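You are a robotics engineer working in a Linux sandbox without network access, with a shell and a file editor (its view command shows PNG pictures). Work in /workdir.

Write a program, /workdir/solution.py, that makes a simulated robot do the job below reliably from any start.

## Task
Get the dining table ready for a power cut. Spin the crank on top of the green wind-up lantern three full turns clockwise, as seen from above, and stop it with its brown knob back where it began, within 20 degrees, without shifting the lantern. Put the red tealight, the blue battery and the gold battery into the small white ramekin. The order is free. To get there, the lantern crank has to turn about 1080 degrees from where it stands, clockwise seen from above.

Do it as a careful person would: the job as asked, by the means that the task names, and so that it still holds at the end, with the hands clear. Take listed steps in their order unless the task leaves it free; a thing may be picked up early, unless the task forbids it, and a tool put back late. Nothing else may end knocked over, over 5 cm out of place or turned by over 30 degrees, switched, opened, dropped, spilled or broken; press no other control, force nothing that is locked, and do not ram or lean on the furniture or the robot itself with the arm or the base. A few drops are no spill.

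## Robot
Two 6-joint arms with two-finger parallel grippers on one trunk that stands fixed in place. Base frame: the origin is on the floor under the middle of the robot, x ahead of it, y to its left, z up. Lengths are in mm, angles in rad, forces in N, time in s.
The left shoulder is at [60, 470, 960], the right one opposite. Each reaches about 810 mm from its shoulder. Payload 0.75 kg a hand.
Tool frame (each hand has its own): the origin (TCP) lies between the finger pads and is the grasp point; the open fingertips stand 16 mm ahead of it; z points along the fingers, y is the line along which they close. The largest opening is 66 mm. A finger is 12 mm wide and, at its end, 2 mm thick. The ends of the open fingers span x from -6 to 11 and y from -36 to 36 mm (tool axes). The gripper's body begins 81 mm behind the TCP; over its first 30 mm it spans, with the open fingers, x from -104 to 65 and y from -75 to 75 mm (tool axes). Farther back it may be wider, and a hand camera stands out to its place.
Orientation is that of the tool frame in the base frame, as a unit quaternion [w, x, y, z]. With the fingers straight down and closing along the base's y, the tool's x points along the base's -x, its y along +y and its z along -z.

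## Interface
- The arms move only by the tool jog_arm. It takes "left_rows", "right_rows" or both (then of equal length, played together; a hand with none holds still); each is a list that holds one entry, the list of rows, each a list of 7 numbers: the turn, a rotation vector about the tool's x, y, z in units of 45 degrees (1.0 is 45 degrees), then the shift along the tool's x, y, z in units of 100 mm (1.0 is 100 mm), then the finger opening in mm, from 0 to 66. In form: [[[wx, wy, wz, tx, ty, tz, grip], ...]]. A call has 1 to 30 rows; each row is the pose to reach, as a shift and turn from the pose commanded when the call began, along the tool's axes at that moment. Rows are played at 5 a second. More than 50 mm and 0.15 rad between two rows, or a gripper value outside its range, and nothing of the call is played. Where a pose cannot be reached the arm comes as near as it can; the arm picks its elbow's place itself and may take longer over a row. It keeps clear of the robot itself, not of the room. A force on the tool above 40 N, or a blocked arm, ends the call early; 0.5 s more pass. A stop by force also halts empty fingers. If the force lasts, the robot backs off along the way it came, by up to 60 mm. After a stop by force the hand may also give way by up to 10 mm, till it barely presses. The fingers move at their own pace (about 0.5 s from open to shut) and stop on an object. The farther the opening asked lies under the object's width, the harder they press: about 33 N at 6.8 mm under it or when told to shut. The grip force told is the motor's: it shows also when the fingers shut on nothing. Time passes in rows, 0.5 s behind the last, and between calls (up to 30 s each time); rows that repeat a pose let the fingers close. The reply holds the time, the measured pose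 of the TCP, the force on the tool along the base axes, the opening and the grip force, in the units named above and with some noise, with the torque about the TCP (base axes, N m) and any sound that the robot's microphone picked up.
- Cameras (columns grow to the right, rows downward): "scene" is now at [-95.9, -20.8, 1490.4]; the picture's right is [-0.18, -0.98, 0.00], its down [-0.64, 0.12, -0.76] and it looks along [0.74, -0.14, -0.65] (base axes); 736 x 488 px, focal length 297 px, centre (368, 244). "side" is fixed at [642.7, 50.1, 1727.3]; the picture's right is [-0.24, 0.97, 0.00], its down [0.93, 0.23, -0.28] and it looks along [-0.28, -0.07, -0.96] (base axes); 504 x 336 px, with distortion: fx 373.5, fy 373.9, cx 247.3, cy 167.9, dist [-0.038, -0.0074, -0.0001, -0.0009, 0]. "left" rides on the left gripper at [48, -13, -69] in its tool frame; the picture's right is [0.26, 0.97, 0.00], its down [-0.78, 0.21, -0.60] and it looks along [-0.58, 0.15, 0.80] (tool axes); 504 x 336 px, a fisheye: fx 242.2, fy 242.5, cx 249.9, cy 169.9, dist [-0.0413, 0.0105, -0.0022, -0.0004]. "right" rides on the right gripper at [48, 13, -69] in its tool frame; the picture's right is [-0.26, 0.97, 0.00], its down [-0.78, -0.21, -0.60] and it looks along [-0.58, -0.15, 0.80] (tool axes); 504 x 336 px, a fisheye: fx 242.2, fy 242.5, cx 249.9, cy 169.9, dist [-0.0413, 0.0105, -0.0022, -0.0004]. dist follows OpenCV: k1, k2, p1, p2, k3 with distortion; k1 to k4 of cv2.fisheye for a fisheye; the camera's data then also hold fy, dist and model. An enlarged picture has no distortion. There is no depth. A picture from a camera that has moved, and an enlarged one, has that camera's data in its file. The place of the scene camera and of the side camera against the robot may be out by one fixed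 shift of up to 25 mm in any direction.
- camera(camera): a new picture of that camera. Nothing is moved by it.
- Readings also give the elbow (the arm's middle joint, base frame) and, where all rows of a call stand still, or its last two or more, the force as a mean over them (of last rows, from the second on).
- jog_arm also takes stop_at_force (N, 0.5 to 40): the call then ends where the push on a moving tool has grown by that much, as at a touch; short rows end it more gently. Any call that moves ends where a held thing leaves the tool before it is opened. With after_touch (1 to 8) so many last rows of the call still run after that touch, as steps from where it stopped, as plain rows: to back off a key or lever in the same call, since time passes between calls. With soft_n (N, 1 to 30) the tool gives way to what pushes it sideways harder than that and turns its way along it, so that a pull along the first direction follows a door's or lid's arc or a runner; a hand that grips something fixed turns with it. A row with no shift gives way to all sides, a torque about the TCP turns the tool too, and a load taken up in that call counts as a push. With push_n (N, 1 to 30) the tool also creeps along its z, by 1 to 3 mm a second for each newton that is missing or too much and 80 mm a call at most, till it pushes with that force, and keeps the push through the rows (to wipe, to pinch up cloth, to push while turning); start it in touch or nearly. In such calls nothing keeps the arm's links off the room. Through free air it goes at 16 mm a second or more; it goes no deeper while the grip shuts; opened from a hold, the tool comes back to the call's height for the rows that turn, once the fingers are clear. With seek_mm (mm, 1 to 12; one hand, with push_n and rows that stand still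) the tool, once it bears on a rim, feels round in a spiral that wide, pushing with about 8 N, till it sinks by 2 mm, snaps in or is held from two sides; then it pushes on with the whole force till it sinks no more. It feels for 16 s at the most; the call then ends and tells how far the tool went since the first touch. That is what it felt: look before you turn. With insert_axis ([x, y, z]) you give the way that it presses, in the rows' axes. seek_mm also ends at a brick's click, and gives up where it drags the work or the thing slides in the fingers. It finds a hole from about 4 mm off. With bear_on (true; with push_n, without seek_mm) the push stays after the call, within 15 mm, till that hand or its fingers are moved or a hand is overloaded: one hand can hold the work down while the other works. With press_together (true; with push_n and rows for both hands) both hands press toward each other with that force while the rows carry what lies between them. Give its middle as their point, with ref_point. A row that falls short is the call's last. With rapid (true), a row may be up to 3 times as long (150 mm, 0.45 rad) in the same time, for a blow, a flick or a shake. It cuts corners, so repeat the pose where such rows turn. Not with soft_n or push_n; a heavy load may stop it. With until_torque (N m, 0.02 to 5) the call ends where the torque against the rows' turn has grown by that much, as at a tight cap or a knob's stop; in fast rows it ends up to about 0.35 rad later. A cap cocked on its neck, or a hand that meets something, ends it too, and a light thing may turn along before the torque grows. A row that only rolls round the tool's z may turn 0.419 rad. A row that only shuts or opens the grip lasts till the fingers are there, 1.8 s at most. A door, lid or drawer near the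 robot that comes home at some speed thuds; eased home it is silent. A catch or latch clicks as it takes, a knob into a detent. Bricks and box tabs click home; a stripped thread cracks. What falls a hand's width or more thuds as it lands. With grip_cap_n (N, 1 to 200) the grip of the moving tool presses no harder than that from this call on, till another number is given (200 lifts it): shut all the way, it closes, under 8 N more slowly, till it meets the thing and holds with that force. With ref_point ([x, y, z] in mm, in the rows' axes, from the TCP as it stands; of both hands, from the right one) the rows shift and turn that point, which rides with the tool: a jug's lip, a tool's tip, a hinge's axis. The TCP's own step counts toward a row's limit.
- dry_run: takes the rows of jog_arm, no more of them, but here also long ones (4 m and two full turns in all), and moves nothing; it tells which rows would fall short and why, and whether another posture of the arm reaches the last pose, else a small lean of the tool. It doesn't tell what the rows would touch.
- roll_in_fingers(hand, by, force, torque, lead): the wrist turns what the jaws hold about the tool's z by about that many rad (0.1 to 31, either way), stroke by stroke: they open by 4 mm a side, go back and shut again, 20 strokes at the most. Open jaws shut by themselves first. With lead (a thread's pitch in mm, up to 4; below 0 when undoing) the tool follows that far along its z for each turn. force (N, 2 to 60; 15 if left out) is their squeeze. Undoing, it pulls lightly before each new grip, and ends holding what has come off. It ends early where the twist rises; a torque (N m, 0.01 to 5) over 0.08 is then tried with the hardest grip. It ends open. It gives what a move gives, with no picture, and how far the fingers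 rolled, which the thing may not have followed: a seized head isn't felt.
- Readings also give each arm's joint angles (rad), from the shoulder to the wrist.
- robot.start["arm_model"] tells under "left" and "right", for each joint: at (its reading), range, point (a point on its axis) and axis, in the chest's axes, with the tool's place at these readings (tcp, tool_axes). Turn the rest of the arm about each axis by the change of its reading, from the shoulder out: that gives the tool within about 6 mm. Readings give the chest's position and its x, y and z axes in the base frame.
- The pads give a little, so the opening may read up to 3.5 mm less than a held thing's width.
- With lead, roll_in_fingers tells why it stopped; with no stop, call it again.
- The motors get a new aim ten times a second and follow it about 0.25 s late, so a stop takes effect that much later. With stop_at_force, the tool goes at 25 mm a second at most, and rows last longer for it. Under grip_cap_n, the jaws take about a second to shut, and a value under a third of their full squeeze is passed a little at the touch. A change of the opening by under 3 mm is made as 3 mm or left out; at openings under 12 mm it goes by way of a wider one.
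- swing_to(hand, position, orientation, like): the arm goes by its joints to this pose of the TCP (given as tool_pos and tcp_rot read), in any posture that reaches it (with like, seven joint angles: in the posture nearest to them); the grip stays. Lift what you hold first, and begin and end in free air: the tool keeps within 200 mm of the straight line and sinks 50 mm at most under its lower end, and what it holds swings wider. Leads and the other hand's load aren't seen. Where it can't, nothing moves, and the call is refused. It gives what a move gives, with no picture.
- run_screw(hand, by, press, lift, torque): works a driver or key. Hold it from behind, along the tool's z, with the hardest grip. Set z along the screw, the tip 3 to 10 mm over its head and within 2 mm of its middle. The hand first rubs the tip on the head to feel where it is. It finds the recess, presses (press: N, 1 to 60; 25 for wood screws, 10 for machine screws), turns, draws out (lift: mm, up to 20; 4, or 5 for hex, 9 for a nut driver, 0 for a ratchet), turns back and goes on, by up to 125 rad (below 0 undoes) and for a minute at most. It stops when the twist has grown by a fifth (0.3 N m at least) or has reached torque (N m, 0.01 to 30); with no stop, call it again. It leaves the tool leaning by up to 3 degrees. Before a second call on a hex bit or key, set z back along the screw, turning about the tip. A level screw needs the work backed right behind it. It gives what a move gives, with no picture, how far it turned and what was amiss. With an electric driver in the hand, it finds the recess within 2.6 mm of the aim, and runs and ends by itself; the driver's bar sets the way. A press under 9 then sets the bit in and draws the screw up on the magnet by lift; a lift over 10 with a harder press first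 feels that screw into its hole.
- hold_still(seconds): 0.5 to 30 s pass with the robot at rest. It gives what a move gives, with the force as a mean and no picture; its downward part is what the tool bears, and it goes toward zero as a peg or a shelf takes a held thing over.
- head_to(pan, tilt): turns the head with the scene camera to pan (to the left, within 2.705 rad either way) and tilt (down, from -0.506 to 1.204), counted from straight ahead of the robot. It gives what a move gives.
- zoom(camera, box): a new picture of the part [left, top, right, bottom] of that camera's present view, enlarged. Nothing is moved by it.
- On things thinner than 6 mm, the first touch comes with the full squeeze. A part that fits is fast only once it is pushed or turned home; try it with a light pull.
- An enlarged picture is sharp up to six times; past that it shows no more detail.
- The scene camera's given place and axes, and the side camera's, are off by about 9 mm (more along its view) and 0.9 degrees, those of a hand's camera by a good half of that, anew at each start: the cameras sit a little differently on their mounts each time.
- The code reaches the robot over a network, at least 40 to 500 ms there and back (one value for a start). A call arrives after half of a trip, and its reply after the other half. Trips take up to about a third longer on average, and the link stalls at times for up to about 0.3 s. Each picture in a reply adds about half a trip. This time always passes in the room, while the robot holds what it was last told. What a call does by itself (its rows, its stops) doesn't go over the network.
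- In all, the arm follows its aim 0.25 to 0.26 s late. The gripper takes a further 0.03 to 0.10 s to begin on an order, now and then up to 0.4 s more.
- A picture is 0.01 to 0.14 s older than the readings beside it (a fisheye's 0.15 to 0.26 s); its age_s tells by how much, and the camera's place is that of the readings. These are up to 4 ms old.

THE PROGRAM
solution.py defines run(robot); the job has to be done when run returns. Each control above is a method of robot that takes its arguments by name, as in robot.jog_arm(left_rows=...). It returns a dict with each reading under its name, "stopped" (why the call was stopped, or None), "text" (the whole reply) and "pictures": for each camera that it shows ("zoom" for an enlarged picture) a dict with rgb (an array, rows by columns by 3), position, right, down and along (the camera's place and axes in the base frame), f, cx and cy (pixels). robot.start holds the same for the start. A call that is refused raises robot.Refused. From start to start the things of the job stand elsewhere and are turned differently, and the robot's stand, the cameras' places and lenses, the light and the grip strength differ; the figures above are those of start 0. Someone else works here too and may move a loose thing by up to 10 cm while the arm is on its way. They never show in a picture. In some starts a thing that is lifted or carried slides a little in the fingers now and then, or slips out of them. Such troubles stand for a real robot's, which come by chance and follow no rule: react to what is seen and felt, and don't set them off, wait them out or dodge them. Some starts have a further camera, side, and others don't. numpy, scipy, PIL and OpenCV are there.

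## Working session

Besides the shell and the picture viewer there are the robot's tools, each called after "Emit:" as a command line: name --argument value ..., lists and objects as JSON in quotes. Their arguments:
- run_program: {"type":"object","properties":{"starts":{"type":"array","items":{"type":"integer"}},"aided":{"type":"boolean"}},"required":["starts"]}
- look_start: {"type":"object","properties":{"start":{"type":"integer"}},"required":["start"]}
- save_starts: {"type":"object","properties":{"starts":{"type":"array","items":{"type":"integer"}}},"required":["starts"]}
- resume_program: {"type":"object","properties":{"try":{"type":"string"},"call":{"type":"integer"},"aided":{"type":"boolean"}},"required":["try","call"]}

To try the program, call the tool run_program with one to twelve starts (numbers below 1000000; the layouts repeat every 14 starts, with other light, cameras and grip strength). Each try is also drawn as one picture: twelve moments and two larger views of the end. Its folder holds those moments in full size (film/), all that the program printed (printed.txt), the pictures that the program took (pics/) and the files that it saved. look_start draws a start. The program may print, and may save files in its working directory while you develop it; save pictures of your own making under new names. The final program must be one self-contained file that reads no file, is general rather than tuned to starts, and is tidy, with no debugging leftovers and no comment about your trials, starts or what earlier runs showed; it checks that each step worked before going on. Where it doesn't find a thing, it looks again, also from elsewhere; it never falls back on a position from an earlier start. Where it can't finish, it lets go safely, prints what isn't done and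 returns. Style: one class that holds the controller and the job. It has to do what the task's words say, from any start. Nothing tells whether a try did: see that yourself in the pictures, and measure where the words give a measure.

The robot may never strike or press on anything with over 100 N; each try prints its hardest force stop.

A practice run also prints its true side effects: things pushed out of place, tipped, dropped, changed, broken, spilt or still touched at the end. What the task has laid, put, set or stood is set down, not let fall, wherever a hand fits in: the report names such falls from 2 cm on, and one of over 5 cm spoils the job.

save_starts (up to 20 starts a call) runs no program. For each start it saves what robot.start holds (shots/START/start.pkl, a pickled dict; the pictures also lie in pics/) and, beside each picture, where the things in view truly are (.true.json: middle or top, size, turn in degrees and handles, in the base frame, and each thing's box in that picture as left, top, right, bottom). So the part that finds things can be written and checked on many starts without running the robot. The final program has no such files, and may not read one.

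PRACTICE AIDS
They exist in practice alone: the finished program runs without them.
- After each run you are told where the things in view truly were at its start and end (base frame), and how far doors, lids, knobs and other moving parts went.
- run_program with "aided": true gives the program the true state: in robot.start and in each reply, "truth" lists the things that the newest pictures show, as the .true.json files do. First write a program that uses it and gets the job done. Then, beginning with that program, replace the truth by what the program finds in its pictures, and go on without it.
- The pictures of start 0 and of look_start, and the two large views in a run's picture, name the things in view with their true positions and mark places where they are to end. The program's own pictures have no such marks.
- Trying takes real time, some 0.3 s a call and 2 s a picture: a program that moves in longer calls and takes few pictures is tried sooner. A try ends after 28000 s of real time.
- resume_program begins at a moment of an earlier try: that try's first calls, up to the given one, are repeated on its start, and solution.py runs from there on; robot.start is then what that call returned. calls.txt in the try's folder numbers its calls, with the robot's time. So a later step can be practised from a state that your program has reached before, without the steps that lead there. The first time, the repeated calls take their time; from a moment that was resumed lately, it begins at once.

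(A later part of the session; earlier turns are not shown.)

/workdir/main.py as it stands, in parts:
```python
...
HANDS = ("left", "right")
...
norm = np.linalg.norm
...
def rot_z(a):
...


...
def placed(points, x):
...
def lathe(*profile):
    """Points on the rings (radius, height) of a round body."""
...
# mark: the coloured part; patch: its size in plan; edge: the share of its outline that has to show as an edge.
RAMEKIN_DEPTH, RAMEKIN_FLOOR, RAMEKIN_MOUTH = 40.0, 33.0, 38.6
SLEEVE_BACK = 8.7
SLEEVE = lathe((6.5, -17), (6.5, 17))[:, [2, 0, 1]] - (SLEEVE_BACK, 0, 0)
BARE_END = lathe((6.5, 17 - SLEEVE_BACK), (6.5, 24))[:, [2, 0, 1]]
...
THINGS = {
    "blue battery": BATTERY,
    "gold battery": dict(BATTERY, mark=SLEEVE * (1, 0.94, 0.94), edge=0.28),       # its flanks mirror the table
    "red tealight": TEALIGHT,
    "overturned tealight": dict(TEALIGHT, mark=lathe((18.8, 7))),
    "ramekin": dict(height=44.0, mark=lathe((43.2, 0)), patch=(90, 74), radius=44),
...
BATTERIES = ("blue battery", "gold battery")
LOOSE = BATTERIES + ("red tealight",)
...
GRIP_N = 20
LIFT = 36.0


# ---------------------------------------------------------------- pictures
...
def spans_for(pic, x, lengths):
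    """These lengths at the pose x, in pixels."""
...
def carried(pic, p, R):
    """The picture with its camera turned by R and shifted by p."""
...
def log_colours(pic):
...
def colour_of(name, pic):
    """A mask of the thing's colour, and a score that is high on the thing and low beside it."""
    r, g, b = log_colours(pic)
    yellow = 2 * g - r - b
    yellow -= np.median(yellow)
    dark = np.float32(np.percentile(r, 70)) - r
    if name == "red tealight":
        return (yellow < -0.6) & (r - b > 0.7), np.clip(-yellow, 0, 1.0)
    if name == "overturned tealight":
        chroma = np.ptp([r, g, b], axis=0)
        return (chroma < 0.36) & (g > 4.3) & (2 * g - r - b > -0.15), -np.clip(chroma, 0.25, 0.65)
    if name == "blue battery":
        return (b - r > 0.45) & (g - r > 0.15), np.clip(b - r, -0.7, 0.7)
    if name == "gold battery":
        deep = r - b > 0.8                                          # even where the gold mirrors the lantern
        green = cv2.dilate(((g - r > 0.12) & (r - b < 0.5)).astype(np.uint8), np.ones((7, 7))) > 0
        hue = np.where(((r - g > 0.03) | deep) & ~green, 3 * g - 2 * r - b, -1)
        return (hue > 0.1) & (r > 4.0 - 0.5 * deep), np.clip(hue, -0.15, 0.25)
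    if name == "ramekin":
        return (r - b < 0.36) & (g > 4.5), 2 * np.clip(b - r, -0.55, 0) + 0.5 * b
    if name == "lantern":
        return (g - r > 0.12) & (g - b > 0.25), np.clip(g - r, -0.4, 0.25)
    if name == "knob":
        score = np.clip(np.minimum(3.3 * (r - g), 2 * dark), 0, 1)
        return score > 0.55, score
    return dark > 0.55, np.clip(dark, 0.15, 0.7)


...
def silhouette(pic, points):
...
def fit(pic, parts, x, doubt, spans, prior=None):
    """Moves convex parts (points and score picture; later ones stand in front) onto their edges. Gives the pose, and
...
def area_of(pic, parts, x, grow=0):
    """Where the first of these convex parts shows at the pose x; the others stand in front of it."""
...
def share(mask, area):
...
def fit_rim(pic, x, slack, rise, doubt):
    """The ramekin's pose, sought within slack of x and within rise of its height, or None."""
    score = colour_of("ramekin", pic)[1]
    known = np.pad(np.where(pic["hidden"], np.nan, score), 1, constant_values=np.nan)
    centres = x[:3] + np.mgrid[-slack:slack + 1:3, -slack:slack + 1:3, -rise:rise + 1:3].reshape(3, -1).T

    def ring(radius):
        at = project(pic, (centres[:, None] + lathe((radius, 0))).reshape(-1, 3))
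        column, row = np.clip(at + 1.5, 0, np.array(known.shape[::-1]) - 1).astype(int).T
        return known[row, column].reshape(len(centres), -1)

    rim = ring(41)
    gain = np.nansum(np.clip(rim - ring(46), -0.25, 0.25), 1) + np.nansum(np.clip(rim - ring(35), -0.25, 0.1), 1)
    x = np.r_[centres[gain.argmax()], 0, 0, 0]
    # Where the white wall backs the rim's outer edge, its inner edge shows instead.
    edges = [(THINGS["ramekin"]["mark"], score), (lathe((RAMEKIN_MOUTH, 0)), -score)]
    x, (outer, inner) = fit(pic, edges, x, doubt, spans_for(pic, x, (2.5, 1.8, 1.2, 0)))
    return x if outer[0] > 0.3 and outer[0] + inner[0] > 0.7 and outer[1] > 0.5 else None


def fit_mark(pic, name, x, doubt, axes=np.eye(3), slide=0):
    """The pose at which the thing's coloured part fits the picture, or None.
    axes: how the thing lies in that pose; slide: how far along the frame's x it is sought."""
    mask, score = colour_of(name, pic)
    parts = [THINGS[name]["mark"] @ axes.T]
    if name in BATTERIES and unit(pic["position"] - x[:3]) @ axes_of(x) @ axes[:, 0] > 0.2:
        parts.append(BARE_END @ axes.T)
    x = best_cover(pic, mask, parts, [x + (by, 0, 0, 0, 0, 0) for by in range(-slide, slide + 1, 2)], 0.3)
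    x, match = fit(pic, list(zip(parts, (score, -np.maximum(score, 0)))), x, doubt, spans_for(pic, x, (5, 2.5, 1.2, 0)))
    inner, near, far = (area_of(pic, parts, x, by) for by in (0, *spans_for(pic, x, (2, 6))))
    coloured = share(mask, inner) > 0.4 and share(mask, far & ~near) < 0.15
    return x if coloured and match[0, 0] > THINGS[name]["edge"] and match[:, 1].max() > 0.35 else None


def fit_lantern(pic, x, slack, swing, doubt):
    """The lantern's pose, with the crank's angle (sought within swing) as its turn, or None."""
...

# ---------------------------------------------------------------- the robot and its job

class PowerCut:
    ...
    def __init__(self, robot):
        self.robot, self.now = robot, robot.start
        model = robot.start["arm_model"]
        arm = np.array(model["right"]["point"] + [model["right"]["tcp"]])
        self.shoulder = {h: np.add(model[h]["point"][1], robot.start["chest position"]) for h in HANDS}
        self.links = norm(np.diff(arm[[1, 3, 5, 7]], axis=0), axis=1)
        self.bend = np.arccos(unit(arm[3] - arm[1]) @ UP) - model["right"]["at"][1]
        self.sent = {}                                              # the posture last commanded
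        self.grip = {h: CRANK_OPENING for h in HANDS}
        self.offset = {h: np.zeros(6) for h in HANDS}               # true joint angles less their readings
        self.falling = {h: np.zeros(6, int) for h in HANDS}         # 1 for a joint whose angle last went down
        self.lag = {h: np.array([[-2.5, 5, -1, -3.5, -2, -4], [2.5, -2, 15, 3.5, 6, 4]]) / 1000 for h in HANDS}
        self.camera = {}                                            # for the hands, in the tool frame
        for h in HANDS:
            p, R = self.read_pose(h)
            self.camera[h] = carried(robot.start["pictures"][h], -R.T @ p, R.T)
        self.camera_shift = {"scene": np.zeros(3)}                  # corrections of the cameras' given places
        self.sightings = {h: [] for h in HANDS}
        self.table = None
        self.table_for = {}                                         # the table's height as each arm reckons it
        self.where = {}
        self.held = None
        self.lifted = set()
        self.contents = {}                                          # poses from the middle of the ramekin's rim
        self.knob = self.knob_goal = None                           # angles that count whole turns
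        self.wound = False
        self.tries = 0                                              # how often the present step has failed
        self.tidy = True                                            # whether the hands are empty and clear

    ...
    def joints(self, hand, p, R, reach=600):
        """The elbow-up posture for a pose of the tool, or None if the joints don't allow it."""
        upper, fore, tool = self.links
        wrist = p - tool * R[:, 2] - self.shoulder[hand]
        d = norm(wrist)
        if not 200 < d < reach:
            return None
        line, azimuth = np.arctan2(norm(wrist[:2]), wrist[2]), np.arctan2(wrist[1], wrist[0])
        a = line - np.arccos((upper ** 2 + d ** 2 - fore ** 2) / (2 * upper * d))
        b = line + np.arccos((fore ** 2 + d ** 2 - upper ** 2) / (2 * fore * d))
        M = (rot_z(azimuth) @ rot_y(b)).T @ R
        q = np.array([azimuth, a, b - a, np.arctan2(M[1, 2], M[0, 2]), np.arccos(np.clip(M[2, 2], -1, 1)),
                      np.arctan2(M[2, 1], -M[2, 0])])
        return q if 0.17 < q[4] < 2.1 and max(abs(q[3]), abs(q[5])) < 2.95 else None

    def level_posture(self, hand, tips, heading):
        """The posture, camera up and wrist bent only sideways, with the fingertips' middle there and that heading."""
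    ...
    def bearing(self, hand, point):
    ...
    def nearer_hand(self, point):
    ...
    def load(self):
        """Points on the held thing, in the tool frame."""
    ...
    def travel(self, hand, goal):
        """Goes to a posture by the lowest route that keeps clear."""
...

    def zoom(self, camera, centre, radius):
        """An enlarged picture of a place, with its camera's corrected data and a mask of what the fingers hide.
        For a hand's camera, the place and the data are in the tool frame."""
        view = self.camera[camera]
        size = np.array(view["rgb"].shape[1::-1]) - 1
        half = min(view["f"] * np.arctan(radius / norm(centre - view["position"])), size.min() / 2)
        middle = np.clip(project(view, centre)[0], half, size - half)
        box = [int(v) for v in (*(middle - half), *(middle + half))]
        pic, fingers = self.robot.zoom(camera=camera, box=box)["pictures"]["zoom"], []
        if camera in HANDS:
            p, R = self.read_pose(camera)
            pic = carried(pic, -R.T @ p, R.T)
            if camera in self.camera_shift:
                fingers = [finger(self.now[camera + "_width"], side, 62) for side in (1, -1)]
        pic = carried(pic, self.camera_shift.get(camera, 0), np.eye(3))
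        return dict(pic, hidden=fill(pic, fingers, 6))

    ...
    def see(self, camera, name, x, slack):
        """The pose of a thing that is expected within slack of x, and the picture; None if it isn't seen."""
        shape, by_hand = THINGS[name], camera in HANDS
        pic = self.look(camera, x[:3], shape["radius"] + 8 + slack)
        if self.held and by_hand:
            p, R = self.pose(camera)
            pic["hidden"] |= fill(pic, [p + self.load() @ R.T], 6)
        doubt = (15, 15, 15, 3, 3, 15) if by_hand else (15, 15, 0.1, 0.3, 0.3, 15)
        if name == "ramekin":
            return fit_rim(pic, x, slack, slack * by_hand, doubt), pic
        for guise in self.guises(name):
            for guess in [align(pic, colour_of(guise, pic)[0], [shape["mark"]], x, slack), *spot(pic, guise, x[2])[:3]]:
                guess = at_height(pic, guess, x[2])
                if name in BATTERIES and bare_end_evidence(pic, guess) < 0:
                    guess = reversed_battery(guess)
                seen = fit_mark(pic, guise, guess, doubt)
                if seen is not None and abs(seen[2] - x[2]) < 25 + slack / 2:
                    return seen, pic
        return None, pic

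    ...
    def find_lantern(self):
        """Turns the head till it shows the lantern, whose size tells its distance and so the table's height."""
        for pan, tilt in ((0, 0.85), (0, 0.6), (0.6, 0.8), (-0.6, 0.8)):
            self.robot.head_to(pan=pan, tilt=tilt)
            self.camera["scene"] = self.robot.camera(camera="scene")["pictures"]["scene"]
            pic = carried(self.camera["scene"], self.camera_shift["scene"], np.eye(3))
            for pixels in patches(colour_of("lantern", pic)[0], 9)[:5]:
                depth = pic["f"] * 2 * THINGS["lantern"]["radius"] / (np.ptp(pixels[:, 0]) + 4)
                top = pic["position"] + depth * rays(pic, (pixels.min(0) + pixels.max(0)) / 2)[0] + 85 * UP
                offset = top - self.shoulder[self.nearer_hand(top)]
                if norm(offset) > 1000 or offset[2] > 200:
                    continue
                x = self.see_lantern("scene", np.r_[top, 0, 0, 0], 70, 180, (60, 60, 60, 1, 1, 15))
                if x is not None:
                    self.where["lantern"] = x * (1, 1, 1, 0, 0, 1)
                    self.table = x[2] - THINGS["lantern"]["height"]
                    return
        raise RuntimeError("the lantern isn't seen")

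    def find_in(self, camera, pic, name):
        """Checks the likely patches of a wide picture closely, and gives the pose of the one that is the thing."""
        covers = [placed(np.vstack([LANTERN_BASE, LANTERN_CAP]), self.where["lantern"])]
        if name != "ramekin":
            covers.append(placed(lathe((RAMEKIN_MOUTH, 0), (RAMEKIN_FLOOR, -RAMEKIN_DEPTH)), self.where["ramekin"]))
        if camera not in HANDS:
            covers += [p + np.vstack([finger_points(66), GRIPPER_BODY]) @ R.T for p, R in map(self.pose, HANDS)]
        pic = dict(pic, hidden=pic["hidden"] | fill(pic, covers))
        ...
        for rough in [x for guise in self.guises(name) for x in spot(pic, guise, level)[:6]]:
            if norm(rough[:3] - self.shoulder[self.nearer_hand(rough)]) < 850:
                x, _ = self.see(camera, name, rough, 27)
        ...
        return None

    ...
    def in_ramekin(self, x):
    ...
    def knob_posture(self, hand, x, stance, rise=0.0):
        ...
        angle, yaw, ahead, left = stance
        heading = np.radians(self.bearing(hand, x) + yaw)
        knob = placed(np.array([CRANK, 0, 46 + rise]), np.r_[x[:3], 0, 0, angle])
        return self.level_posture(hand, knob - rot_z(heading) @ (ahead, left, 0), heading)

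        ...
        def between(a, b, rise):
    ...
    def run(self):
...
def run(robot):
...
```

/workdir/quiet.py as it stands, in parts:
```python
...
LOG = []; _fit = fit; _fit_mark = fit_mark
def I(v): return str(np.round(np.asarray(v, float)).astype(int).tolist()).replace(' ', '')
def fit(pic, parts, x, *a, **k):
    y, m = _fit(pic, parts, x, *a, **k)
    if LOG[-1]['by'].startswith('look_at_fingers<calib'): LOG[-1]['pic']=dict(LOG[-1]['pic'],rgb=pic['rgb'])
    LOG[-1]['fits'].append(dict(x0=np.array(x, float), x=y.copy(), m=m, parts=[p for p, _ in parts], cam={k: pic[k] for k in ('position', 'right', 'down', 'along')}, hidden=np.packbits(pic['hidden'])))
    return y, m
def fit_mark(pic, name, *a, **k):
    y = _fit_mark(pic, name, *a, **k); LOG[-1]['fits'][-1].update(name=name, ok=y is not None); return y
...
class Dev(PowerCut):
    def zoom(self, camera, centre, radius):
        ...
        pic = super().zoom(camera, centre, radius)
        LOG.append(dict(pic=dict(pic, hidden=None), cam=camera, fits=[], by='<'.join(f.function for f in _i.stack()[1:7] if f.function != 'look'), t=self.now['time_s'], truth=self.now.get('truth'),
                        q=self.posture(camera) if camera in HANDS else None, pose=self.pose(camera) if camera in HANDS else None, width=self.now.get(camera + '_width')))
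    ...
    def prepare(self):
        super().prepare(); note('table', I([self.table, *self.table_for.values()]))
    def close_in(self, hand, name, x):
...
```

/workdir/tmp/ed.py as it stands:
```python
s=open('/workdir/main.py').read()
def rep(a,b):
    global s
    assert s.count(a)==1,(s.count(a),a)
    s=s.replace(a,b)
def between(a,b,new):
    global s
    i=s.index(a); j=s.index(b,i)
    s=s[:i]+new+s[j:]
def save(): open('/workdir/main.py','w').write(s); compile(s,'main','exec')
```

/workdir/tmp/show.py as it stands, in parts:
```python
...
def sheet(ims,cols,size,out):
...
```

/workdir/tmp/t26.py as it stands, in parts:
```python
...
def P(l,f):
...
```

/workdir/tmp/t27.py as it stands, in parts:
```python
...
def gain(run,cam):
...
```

```bash
cd /workdir/tmp; cp ../main.py main_v4.py; cat > edit19.py <<'E'
from ed import *
rep('''RAMEKIN_DEPTH, RAMEKIN_FLOOR, RAMEKIN_MOUTH = 40.0, 33.0, 38.6
''','''RAMEKIN_DEPTH, RAMEKIN_FLOOR, RAMEKIN_MOUTH = 40.0, 33.0, 38.6
RAMEKIN_WHITE = np.array([1.03, 1.0, 0.95])
''')
rep('''        return (r - b < 0.36) & (g > 4.5),''','''        return (r - b < np.median(r - b) - 0.22) & (g > 4.5),''')
between('''    x = np.r_[centres[gain.argmax()], 0, 0, 0]''','''def fit_mark''','''    # Where the white wall backs the rim's outer edge, its inner edge shows instead.
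    edges = [(THINGS["ramekin"]["mark"], score), (lathe((RAMEKIN_MOUTH, 0)), -score)]
    spans = spans_for(pic, x, (2.5, 1.8, 1.2, 0))
    fits = [fit(pic, edges, np.r_[centre, 0, 0, 0], doubt, spans) for centre in centres[np.argsort(-gain)[:4]]]
    x, (outer, inner) = max(fits, key=lambda result: 2 * result[1][0, 0] + result[1][1, 0])
    return x if outer[0] > 0.3 and outer[0] + inner[0] > 0.7 and outer[1] > 0.5 else None


def white_balance(pic, x):
    """The gains for red, green and blue that give the rim of the ramekin, at the pose x, its true colour."""
    rim = np.median(pic["rgb"][area_of(pic, [lathe((42.3, 0)), lathe((39.5, 0))], x)], axis=0)
    return RAMEKIN_WHITE * rim[1] / rim


def inside_and_around(pic, parts, x):
    """Where the first part shows at the pose x, and a band round it."""
    inner, near, far = (area_of(pic, parts, x, by) for by in (0, *spans_for(pic, x, (2, 6))))
    return inner, far & ~near


''')
rep('''    inner, near, far = (area_of(pic, parts, x, by) for by in (0, *spans_for(pic, x, (2, 6))))
    coloured = share(mask, inner) > 0.4 and share(mask, far & ~near) < 0.15
''','''    inner, around = inside_and_around(pic, parts, x)
    coloured = share(mask, inner) > 0.4 and share(mask, around) < 0.15
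''')
rep('''# ---------------------------------------------------------------- the robot and its job''','''def vivid_sleeve(pic, x):
    """Whether a battery's sleeve at the pose x has a stronger colour than what is round it, unlike sunlit wood."""
    chroma = np.ptp(log_colours(pic), axis=0)
    inner, around = inside_and_around(pic, [SLEEVE], x)
    return around.any() and share(chroma > np.median(chroma[around]) + 0.2, inner) > 0.3


# ---------------------------------------------------------------- the robot and its job''')
rep('''        self.sightings = {h: [] for h in HANDS}
''','''        self.gains = {}                                             # each camera's white balance
        self.sightings = {h: [] for h in HANDS}
''')
rep('''    def zoom(self, camera, centre, radius):''','''    def corrected(self, camera, pic):
        """The picture with its camera's place and colours put right. While the colour cast is unknown, each new try
        assumes another."""
        guess = np.exp((0, -0.12, 0.12, -0.24, 0.24)[self.tries % 5] * np.array([1, 0, -1]))
        gains = self.gains.get(camera, guess)
        return carried(dict(pic, rgb=pic["rgb"] * gains, gains=gains), self.camera_shift.get(camera, 0), np.eye(3))

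    def zoom(self, camera, centre, radius):''')
rep('''        pic = carried(pic, self.camera_shift.get(camera, 0), np.eye(3))
        return dict(pic, hidden''','''        pic = self.corrected(camera, pic)
        return dict(pic, hidden''')
rep('''            pic = carried(self.camera["scene"], self.camera_shift["scene"], np.eye(3))
''','''            pic = self.corrected("scene", self.camera["scene"])
''')
rep('''            return fit_rim(pic, x, slack, slack * by_hand, doubt), pic
''','''            seen = fit_rim(pic, x, slack, slack * by_hand, doubt)
            if seen is not None:
                self.gains[camera] = np.clip(pic["gains"] * white_balance(pic, seen), 0.7, 1.4)
            return seen, pic
''')
between('''            if norm(rough[:3] - self.shoulder[self.nearer_hand(rough)]) < 850:''','''        return None

    def survey''','''            if norm(rough[:2] - self.where["lantern"][:2]) > WORK_RADIUS:
                continue
            x, close = self.see(camera, name, rough, 27)
            if x is None or (name in LOOSE and self.in_ramekin(x)):
                continue
            if name not in BATTERIES or vivid_sleeve(close, x):
                return x
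''')
rep('''LIFT = 36.0
''','''LIFT = 36.0
WORK_RADIUS = 520.0                                                 # how far from the lantern things are sought
''')
rep('''            heading = np.radians(self.bearing(hand, x) + yaw)
            self.travel(hand, self.level_posture(hand, x[:3] + rot_z(heading) @ (-back, 0, up), heading))
''','''            heading = np.radians(self.bearing(hand, x) + yaw * (1 - 0.08 * self.tries))
            tips = x[:3] + rot_z(heading) @ (-back - 3 * self.tries, 0, up + 3 * self.tries)
            self.travel(hand, self.level_posture(hand, tips, heading))
''')
save()
E
python3 edit19.py; cd ..; awk 'length>120{print FNR": "$0}' main.py; cd tmp; cat > t31.py <<'E'
from t27 import *
import importlib.util
sp=importlib.util.spec_from_file_location('old','/workdir/tmp/main_v4.py'); OLD=importlib.util.module_from_spec(sp); sp.loader.exec_module(OLD)
def job(d):
    if not os.path.exists(d+'/log.pkl'): return []
    log=pickle.load(open(d+'/log.pkl','rb')); out=[]; run=d.split('/')[-1]; L=log[0]['fits'][-1]['x']
    for i,l in enumerate(log):
        for f in l['fits']:
            if f.get('name') in M.BATTERIES and f['ok'] and l['by'].startswith('see<') and 'inspect' not in l['by']:
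                pic=P(l,f); pic['rgb']=pic['rgb']*gain(run,l['cam']); x=f['x']
                ch=np.ptp(M.log_colours(pic),axis=0); inner,around=M.inside_and_around(pic,[M.SLEEVE],x)
                out.append((run,i,l['cam'],f['name'],np.linalg.norm((x-L)[:2]),M.share(ch>np.median(ch[around])+0.2,inner)))
    return out
if __name__=='__main__':
    R=sum(Pool(2).map(job,sorted(glob.glob('/workdir/runs/03[1-9]_start*'))),[])
    for n in M.BATTERIES:
        for sc in (True,False): print(n,sc,np.percentile([r[5] for r in R if r[3]==n and (r[2]=='scene')==sc and r[4]<420],[0,1,10,50]).round(2))
    print('false',sorted(round(r[5],2) for r in R if r[4]>=420)[-10:]); print([r for r in R if r[4]<420 and r[5]<0.5])
E
python3 t31.py
```

```text
blue battery True [0.6 0.6 0.7 0.8]
blue battery False [0.3 0.3 0.6 0.8]
gold battery True [0.5 0.5 0.7 0.8]
gold battery False [0.1 0.3 0.6 0.8]
false [np.float64(0.09), np.float64(0.09), np.float64(0.09), np.float64(0.16), np.float64(0.17), np.float64(0.17), np.float64(0.17), np.float64(0.17), np.float64(0.17), np.float64(0.2)]
[('031_start100', 25, 'left', 'gold battery', np.float64(134.25485622578165), np.float64(0.32967032967032966)), ('032_start109', 25, 'left', 'gold battery', np.float64(102.23235594873259), np.float64(0.10324675324675325)), ('032_start109', 27, 'left', 'gold battery', np.float64(99.46641516005936), np.float64(0.489592209373098)), ('032_start113', 34, 'right', 'blue battery', np.float64(125.47145798408533), np.float64(0.49837215126471324)), ('032_start113', 35, 'right', 'blue battery', np.float64(126.53033498835616), np.float64(0.3987565524807997)), ('032_start114', 25, 'left', 'gold battery', np.float64(124.33401198975356), np.float64(0.4018933844246591)), ('033_start123', 24, 'left', 'gold battery', np.float64(117.01332017982908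), np.float64(0.4840915848944395)), ('033_start123', 25, 'left', 'gold battery', np.float64(116.67476317828054), np.float64(0.36079342387419583)), ('033_start127', 34, 'right', 'blue battery', np.float64(147.6650426794601), np.float64(0.49841726618705035)), ('033_start127', 35, 'right', 'blue battery', np.float64(151.3614912855131), np.float64(0.4099503821912297)), ('034_start130', 32, 'right', 'blue battery', np.float64(194.89429896718812), np.float64(0.48766467065868263)), ('034_start130', 33, 'right', 'blue battery', np.float64(194.7471913296175), np.float64(0.39750636814586404)), ('034_start131', 33, 'right', 'blue battery', np.float64(87.06278872515352), np.float64(0.3119517543859649)), ('034_start131', 34, 'right', 'blue battery', np.float64(87.83974211958342), np.float64(0.2576312576312576)), ('035_start141', 43, 'right', 'blue battery', np.float64(130.68021106407423), np.float64(0.41128002785192064)), ('035_start142', 25, 'left', 'gold battery', np.float64(121.31943001407669), np.float64(0.35128726287262874)), ('036_start137', 25, 'left', 'gold battery', np.float64(134.02450888490662), np.float64(0.34121415497254426)), ('036_start137', 41, 'right', 'blue battery', np.float64(125.15732993809375), np.float64(0.35479854131459576)), ('038_start151', 25, 'left', 'gold battery', np.float64(126.06524782218071), np.float64(0.41565168696626065)), ('038_start155', 35, 'right', 'blue battery', np.float64(136.3760761938481), np.float64(0.3731294729993494)), ('038_start156', 24, 'left', 'gold battery', np.float64(107.02989504976364), np.float64(0.23038773669972948))]
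```

```bash
cd /workdir/tmp; cat > edit20.py <<'E'
from ed import *
rep('''            if norm(rough[:2] - self.where["lantern"][:2]) > WORK_RADIUS:
                continue
''','''            reach = norm(rough[:3] - self.shoulder[self.nearer_hand(rough)])
            if reach > 850 or norm(rough[:2] - self.where["lantern"][:2]) > WORK_RADIUS:
                continue
''')
save()
E
python3 edit20.py; cat > t32.py <<'E'
from t27 import *
import time
def job(d):
    if not os.path.exists(d+'/log.pkl'): return []
    log=pickle.load(open(d+'/log.pkl','rb')); out=[]; run=d.split('/')[-1]; rng=np.random.default_rng(1)
    for i,l in enumerate(log[:70]):
        if l['fits'] and l['by'].startswith('see<see_ramekin'):
            f=l['fits'][-1]; pic=P(l,f); pic['rgb']=pic['rgb']*gain(run,l['cam']); x0=f['x0']+np.r_[rng.uniform(-8,8,3),0,0,0]
            ms=[]; _f=M.fit
            def spy(*a,**k):
                r=_f(*a,**k); ms.append(r); return r
            M.fit=spy; t=time.time(); x=M.fit_rim(pic,x0,15,15,(15,15,15,3,3,15)); M.fit=_f
            q=[2*m[0,0]+m[1,0] for _,m in ms]; k=int(np.argmax(q))
            out.append((run,i,x is not None,np.linalg.norm((ms[k][0]-f['x'])[:3]),np.linalg.norm((ms[k][0]-f['x'])[3:5]),*ms[k][1][:,0],*f['m'][:,0],time.time()-t))
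    return out
if __name__=='__main__':
    R=sum(Pool(2).map(job,sorted(glob.glob('/workdir/runs/03[3589]_start*'))),[]); A=np.array([r[2:] for r in R],float)
    np.set_printoptions(precision=2,suppress=True,linewidth=160); print(len(A)); print(np.percentile(A,[0,1,10,50,90,99,100],axis=0))
    for r in R:
        if not r[2] or r[3]>1.5 or r[5]<0.5: print(r[:2],np.array(r[2:]))
E
time python3 t32.py
```

```text
365
[[ 1.    0.    0.    0.48  0.05  0.35  0.07  0.09]
 [ 1.    0.    0.    0.56  0.11  0.5   0.13  0.09]
 [ 1.    0.02  0.01  0.84  0.25  0.79  0.25  0.1 ]
 [ 1.    0.07  0.05  1.    0.34  1.    0.34  0.13]
 [ 1.    0.21  0.16  1.    0.47  1.    0.46  0.15]
 [ 1.    2.65  5.56  1.    0.56  1.    0.56  0.19]
 [ 1.   10.06  9.18  1.    0.67  1.    0.65  0.21]]
('033_start121', 9) [1.   4.25 9.18 1.   0.27 0.57 0.25 0.14]
('033_start121', 42) [1.   3.18 5.91 1.   0.19 0.57 0.16 0.14]
('038_start147', 26) [ 1.   10.06  7.71  0.99  0.06  0.45  0.37  0.15]
('039_start2002', 13) [1.   2.39 5.23 1.   0.05 0.57 0.31 0.12]
('039_start2002', 26) [1.   0.04 0.07 0.48 0.67 0.49 0.65 0.12]
('039_start4007', 38) [1.   1.52 5.36 1.   0.14 0.51 0.27 0.09]
('039_start6016', 26) [1.   3.1  8.15 1.   0.21 0.35 0.25 0.12]
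('039_start9037', 33) [1.   1.52 5.08 1.   0.18 0.54 0.18 0.14]
real	0m28.722s
user	0m47.700s
sys	0m2.577s
```

```bash
cd /workdir/tmp; cat > t33.py <<'E'
from t32 import *
def job2(d):
    log=pickle.load(open(d+'/log.pkl','rb')); out=[]; run=d.split('/')[-1]; rng=np.random.default_rng(2)
    for i,l in enumerate(log[:70]):
        if l['fits'] and l['by'].startswith('see<see_ramekin'):
            f=l['fits'][-1]; pic=P(l,f); raw=pic['rgb']; pic['rgb']=raw*gain(run,l['cam']); x0=f['x0']+np.r_[rng.uniform(-8,8,3),0,0,0]
            ms=[]; _f=M.fit
            def spy(*a,**k):
                r=_f(*a,**k); ms.append(r); return r
            M.fit=spy; x=M.fit_rim(pic,x0,15,15,(15,15,15,3,3,15)); M.fit=_f
            y,m=max(ms,key=lambda r:2*r[1][0,0]+r[1][1,0])
            if m[0,0]<0.66:
                im=raw.copy()
                for r in (43.2,38.6): cv2.polylines(im,[(M.silhouette(pic,M.placed(M.lathe((r,0)),y))*16).astype(np.int32)],True,(0,255,0),1,cv2.LINE_AA,4)
                out.append((m[0,0],im,f'{run[9:]}:{i} {m[0,0]:.2f} {m[1,0]:.2f} lean {np.linalg.norm(y[3:5]):.1f}'))
    return out
if __name__=='__main__':
    R=sorted(sum(Pool(2).map(job2,sorted(glob.glob('/workdir/runs/03[123589]_start*'))),[]),key=lambda r:r[0]); print(len(R))
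    sheet([r[1:] for r in R[:8]],4,450,'/workdir/tmp/a.png')
E
python3 t33.py
```

```text
22
```

View /workdir/tmp/a.png

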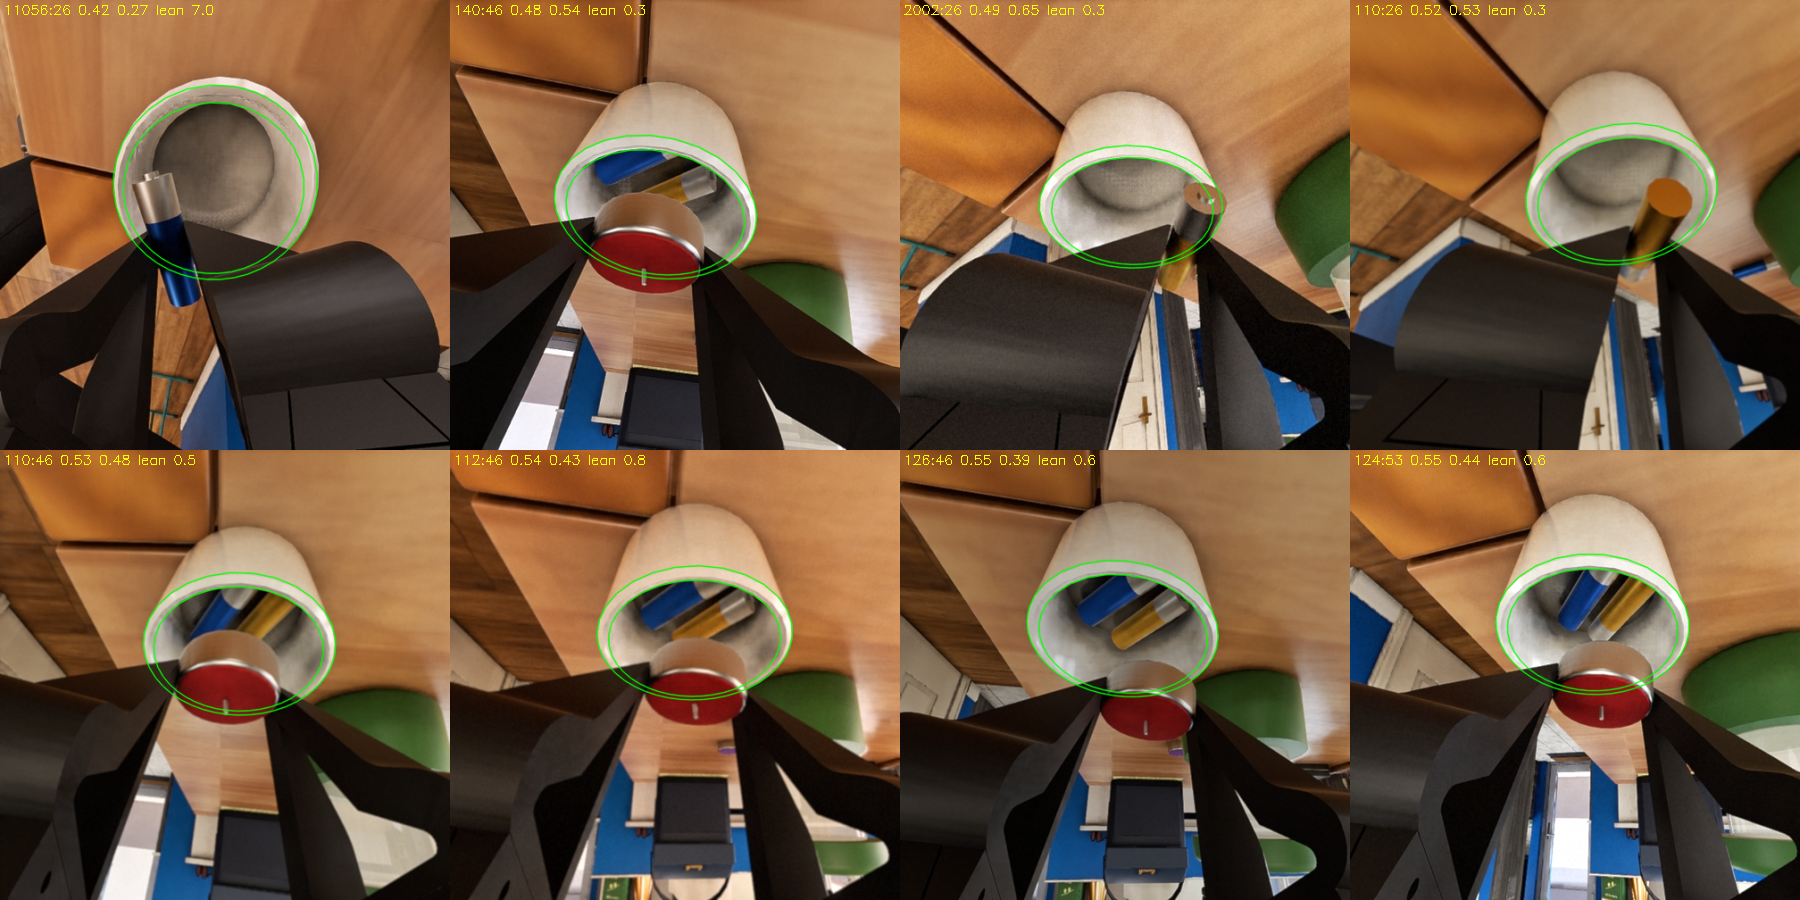

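```bash
cd /workdir/tmp; cat > t34.py <<'E'
from t32 import *
D=(15,15,15,3,3,15)
def job3(d):
    log=pickle.load(open(d+'/log.pkl','rb')); out=[]; run=d.split('/')[-1]; rng=np.random.default_rng(2)
    for i,l in enumerate(log[:70]):
        if l['fits'] and l['by'].startswith('see<see_ramekin'):
            f=l['fits'][-1]; pic=P(l,f); pic['rgb']=pic['rgb']*gain(run,l['cam']); res=[]
            for rep in range(2):
                x0=f['x0']+np.r_[rng.uniform(-5,5,3),0,0,0]; ms=[]; _f=M.fit
                def spy(*a,**k):
                    r=_f(*a,**k); ms.append((a,r)); return r
                M.fit=spy; M.fit_rim(pic,x0,12,12,D); M.fit=_f
                row=[]
                for (p,e,c,_,sp),r in ms:
                    big=M.spans_for(pic,c,(4,))
                    row.append([r,M.fit(p,e,c,D,big+sp),M.fit(p,e,M.fit(p,e[:1],c,D,big+sp[:1])[0],D,sp[1:],c)])
                res.append(row)
            out.append((run,i,res))
    return out
if __name__=='__main__':
    R=sum(Pool(2).map(job3,sorted(glob.glob('/workdir/runs/03[123589]_start*'))),[]); pickle.dump(R,open('t34.pkl','wb'))
    q=lambda r:2*r[1][0,0]+r[1][1,0]
    for name,ks,vs in (('A1',1,[0]),('A4',4,[0]),('B1',1,[1]),('B4',4,[1]),('O1',1,[2]),('O4',4,[2]),('AB1',1,[0,1]),('AB2',2,[0,1]),('AB3',3,[0,1]),('AO2',2,[0,2]),('AB4',4,[0,1])):
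        bad=[]
        for run,i,res in R:
            best=max((r for row in res for c in row for r in c),key=q)
            for row in res:
                y=max((c[v] for c in row[:ks] for v in vs),key=q)
                if np.linalg.norm((y[0]-best[0])[:3])>1.5 or np.linalg.norm((y[0]-best[0])[3:5])>2: bad.append(f'{run[9:]}:{i}')
        print(name,len(bad),2*len(R),bad[:6])
E
time python3 t34.py
```

```text
A1 15 1010 ['101:26', '115:38', '118:46', '119:9', '119:42', '121:40']
A4 1 1010 ['11056:26']
B1 3 1010 ['121:55', '140:13', '2002:47']
B4 0 1010 []
O1 0 1010 []
O4 0 1010 []
AB1 3 1010 ['121:55', '140:13', '2002:47']
AB2 1 1010 ['121:55']
AB3 0 1010 []
AO2 0 1010 []
AB4 0 1010 []
real	2m49.238s
user	5m18.225s
sys	0m3.066s
```

```bash
cd /workdir/tmp; cat > edit21.py <<'E'
from ed import *
between('''    # Where the white wall backs the rim's outer edge''','''def white_balance''','''    # Where the white wall backs the rim's outer edge, its inner edge shows instead.
    edges = [(THINGS["ramekin"]["mark"], score), (lathe((RAMEKIN_MOUTH, 0)), -score)]
    spans = spans_for(pic, x, (4, 2.5, 1.8, 1.2, 0))
    guesses = [np.r_[centre, 0, 0, 0] for centre in centres[np.argsort(-gain)[:3]]]
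    fits = [fit(pic, edges, fit(pic, edges[:1], y, doubt, spans[:2])[0], doubt, spans[2:], y) for y in guesses]
    x, (outer, inner) = max(fits, key=lambda result: 2 * result[1][0, 0] + result[1][1, 0])
    return x if outer[0] > 0.3 and outer[0] + inner[0] > 0.7 and outer[1] > 0.5 else None


''')
save()
E
python3 edit21.py; cd ..; python3 - <<'E'
for fn in ('dev.py','quiet.py'):
    s=open(fn).read()
    s=s.replace("LOG[-1]['pic']=dict(LOG[-1]['pic'],rgb=pic['rgb'])","LOG[-1]['pic']=dict(LOG[-1]['pic'],rgb=raw(pic))")
    s=s.replace("dict(pic=dict(pic, hidden=None)","dict(pic=dict(pic, hidden=None, rgb=raw(pic))")
    s=s.replace("def fit_mark(pic, name, *a, **k):","""def raw(pic): return np.round(pic['rgb'] / pic['gains']).astype(np.uint8)
_fit_rim = fit_rim
def fit_rim(pic, *a):
    y = _fit_rim(pic, *a); F = LOG[-1]['fits']; F[:] = [dict(max(F[1::2], key=lambda f: 2 * f['m'][0, 0] + f['m'][1, 0]), ok=y is not None)]; return y
def fit_mark(pic, name, *a, **k):""")
    s=s.replace("I([self.table, *self.table_for.values()]))","I([self.table, *self.table_for.values()]), *[I(100 * np.log(g[::2])) for g in self.gains.values()])")
    open(fn,'w').write(s)
E
cat main.py quiet.py > solution.py; python3 -m py_compile solution.py; awk 'length>120{print FNR": "$0}' main.py
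```

```text
(no output)
```

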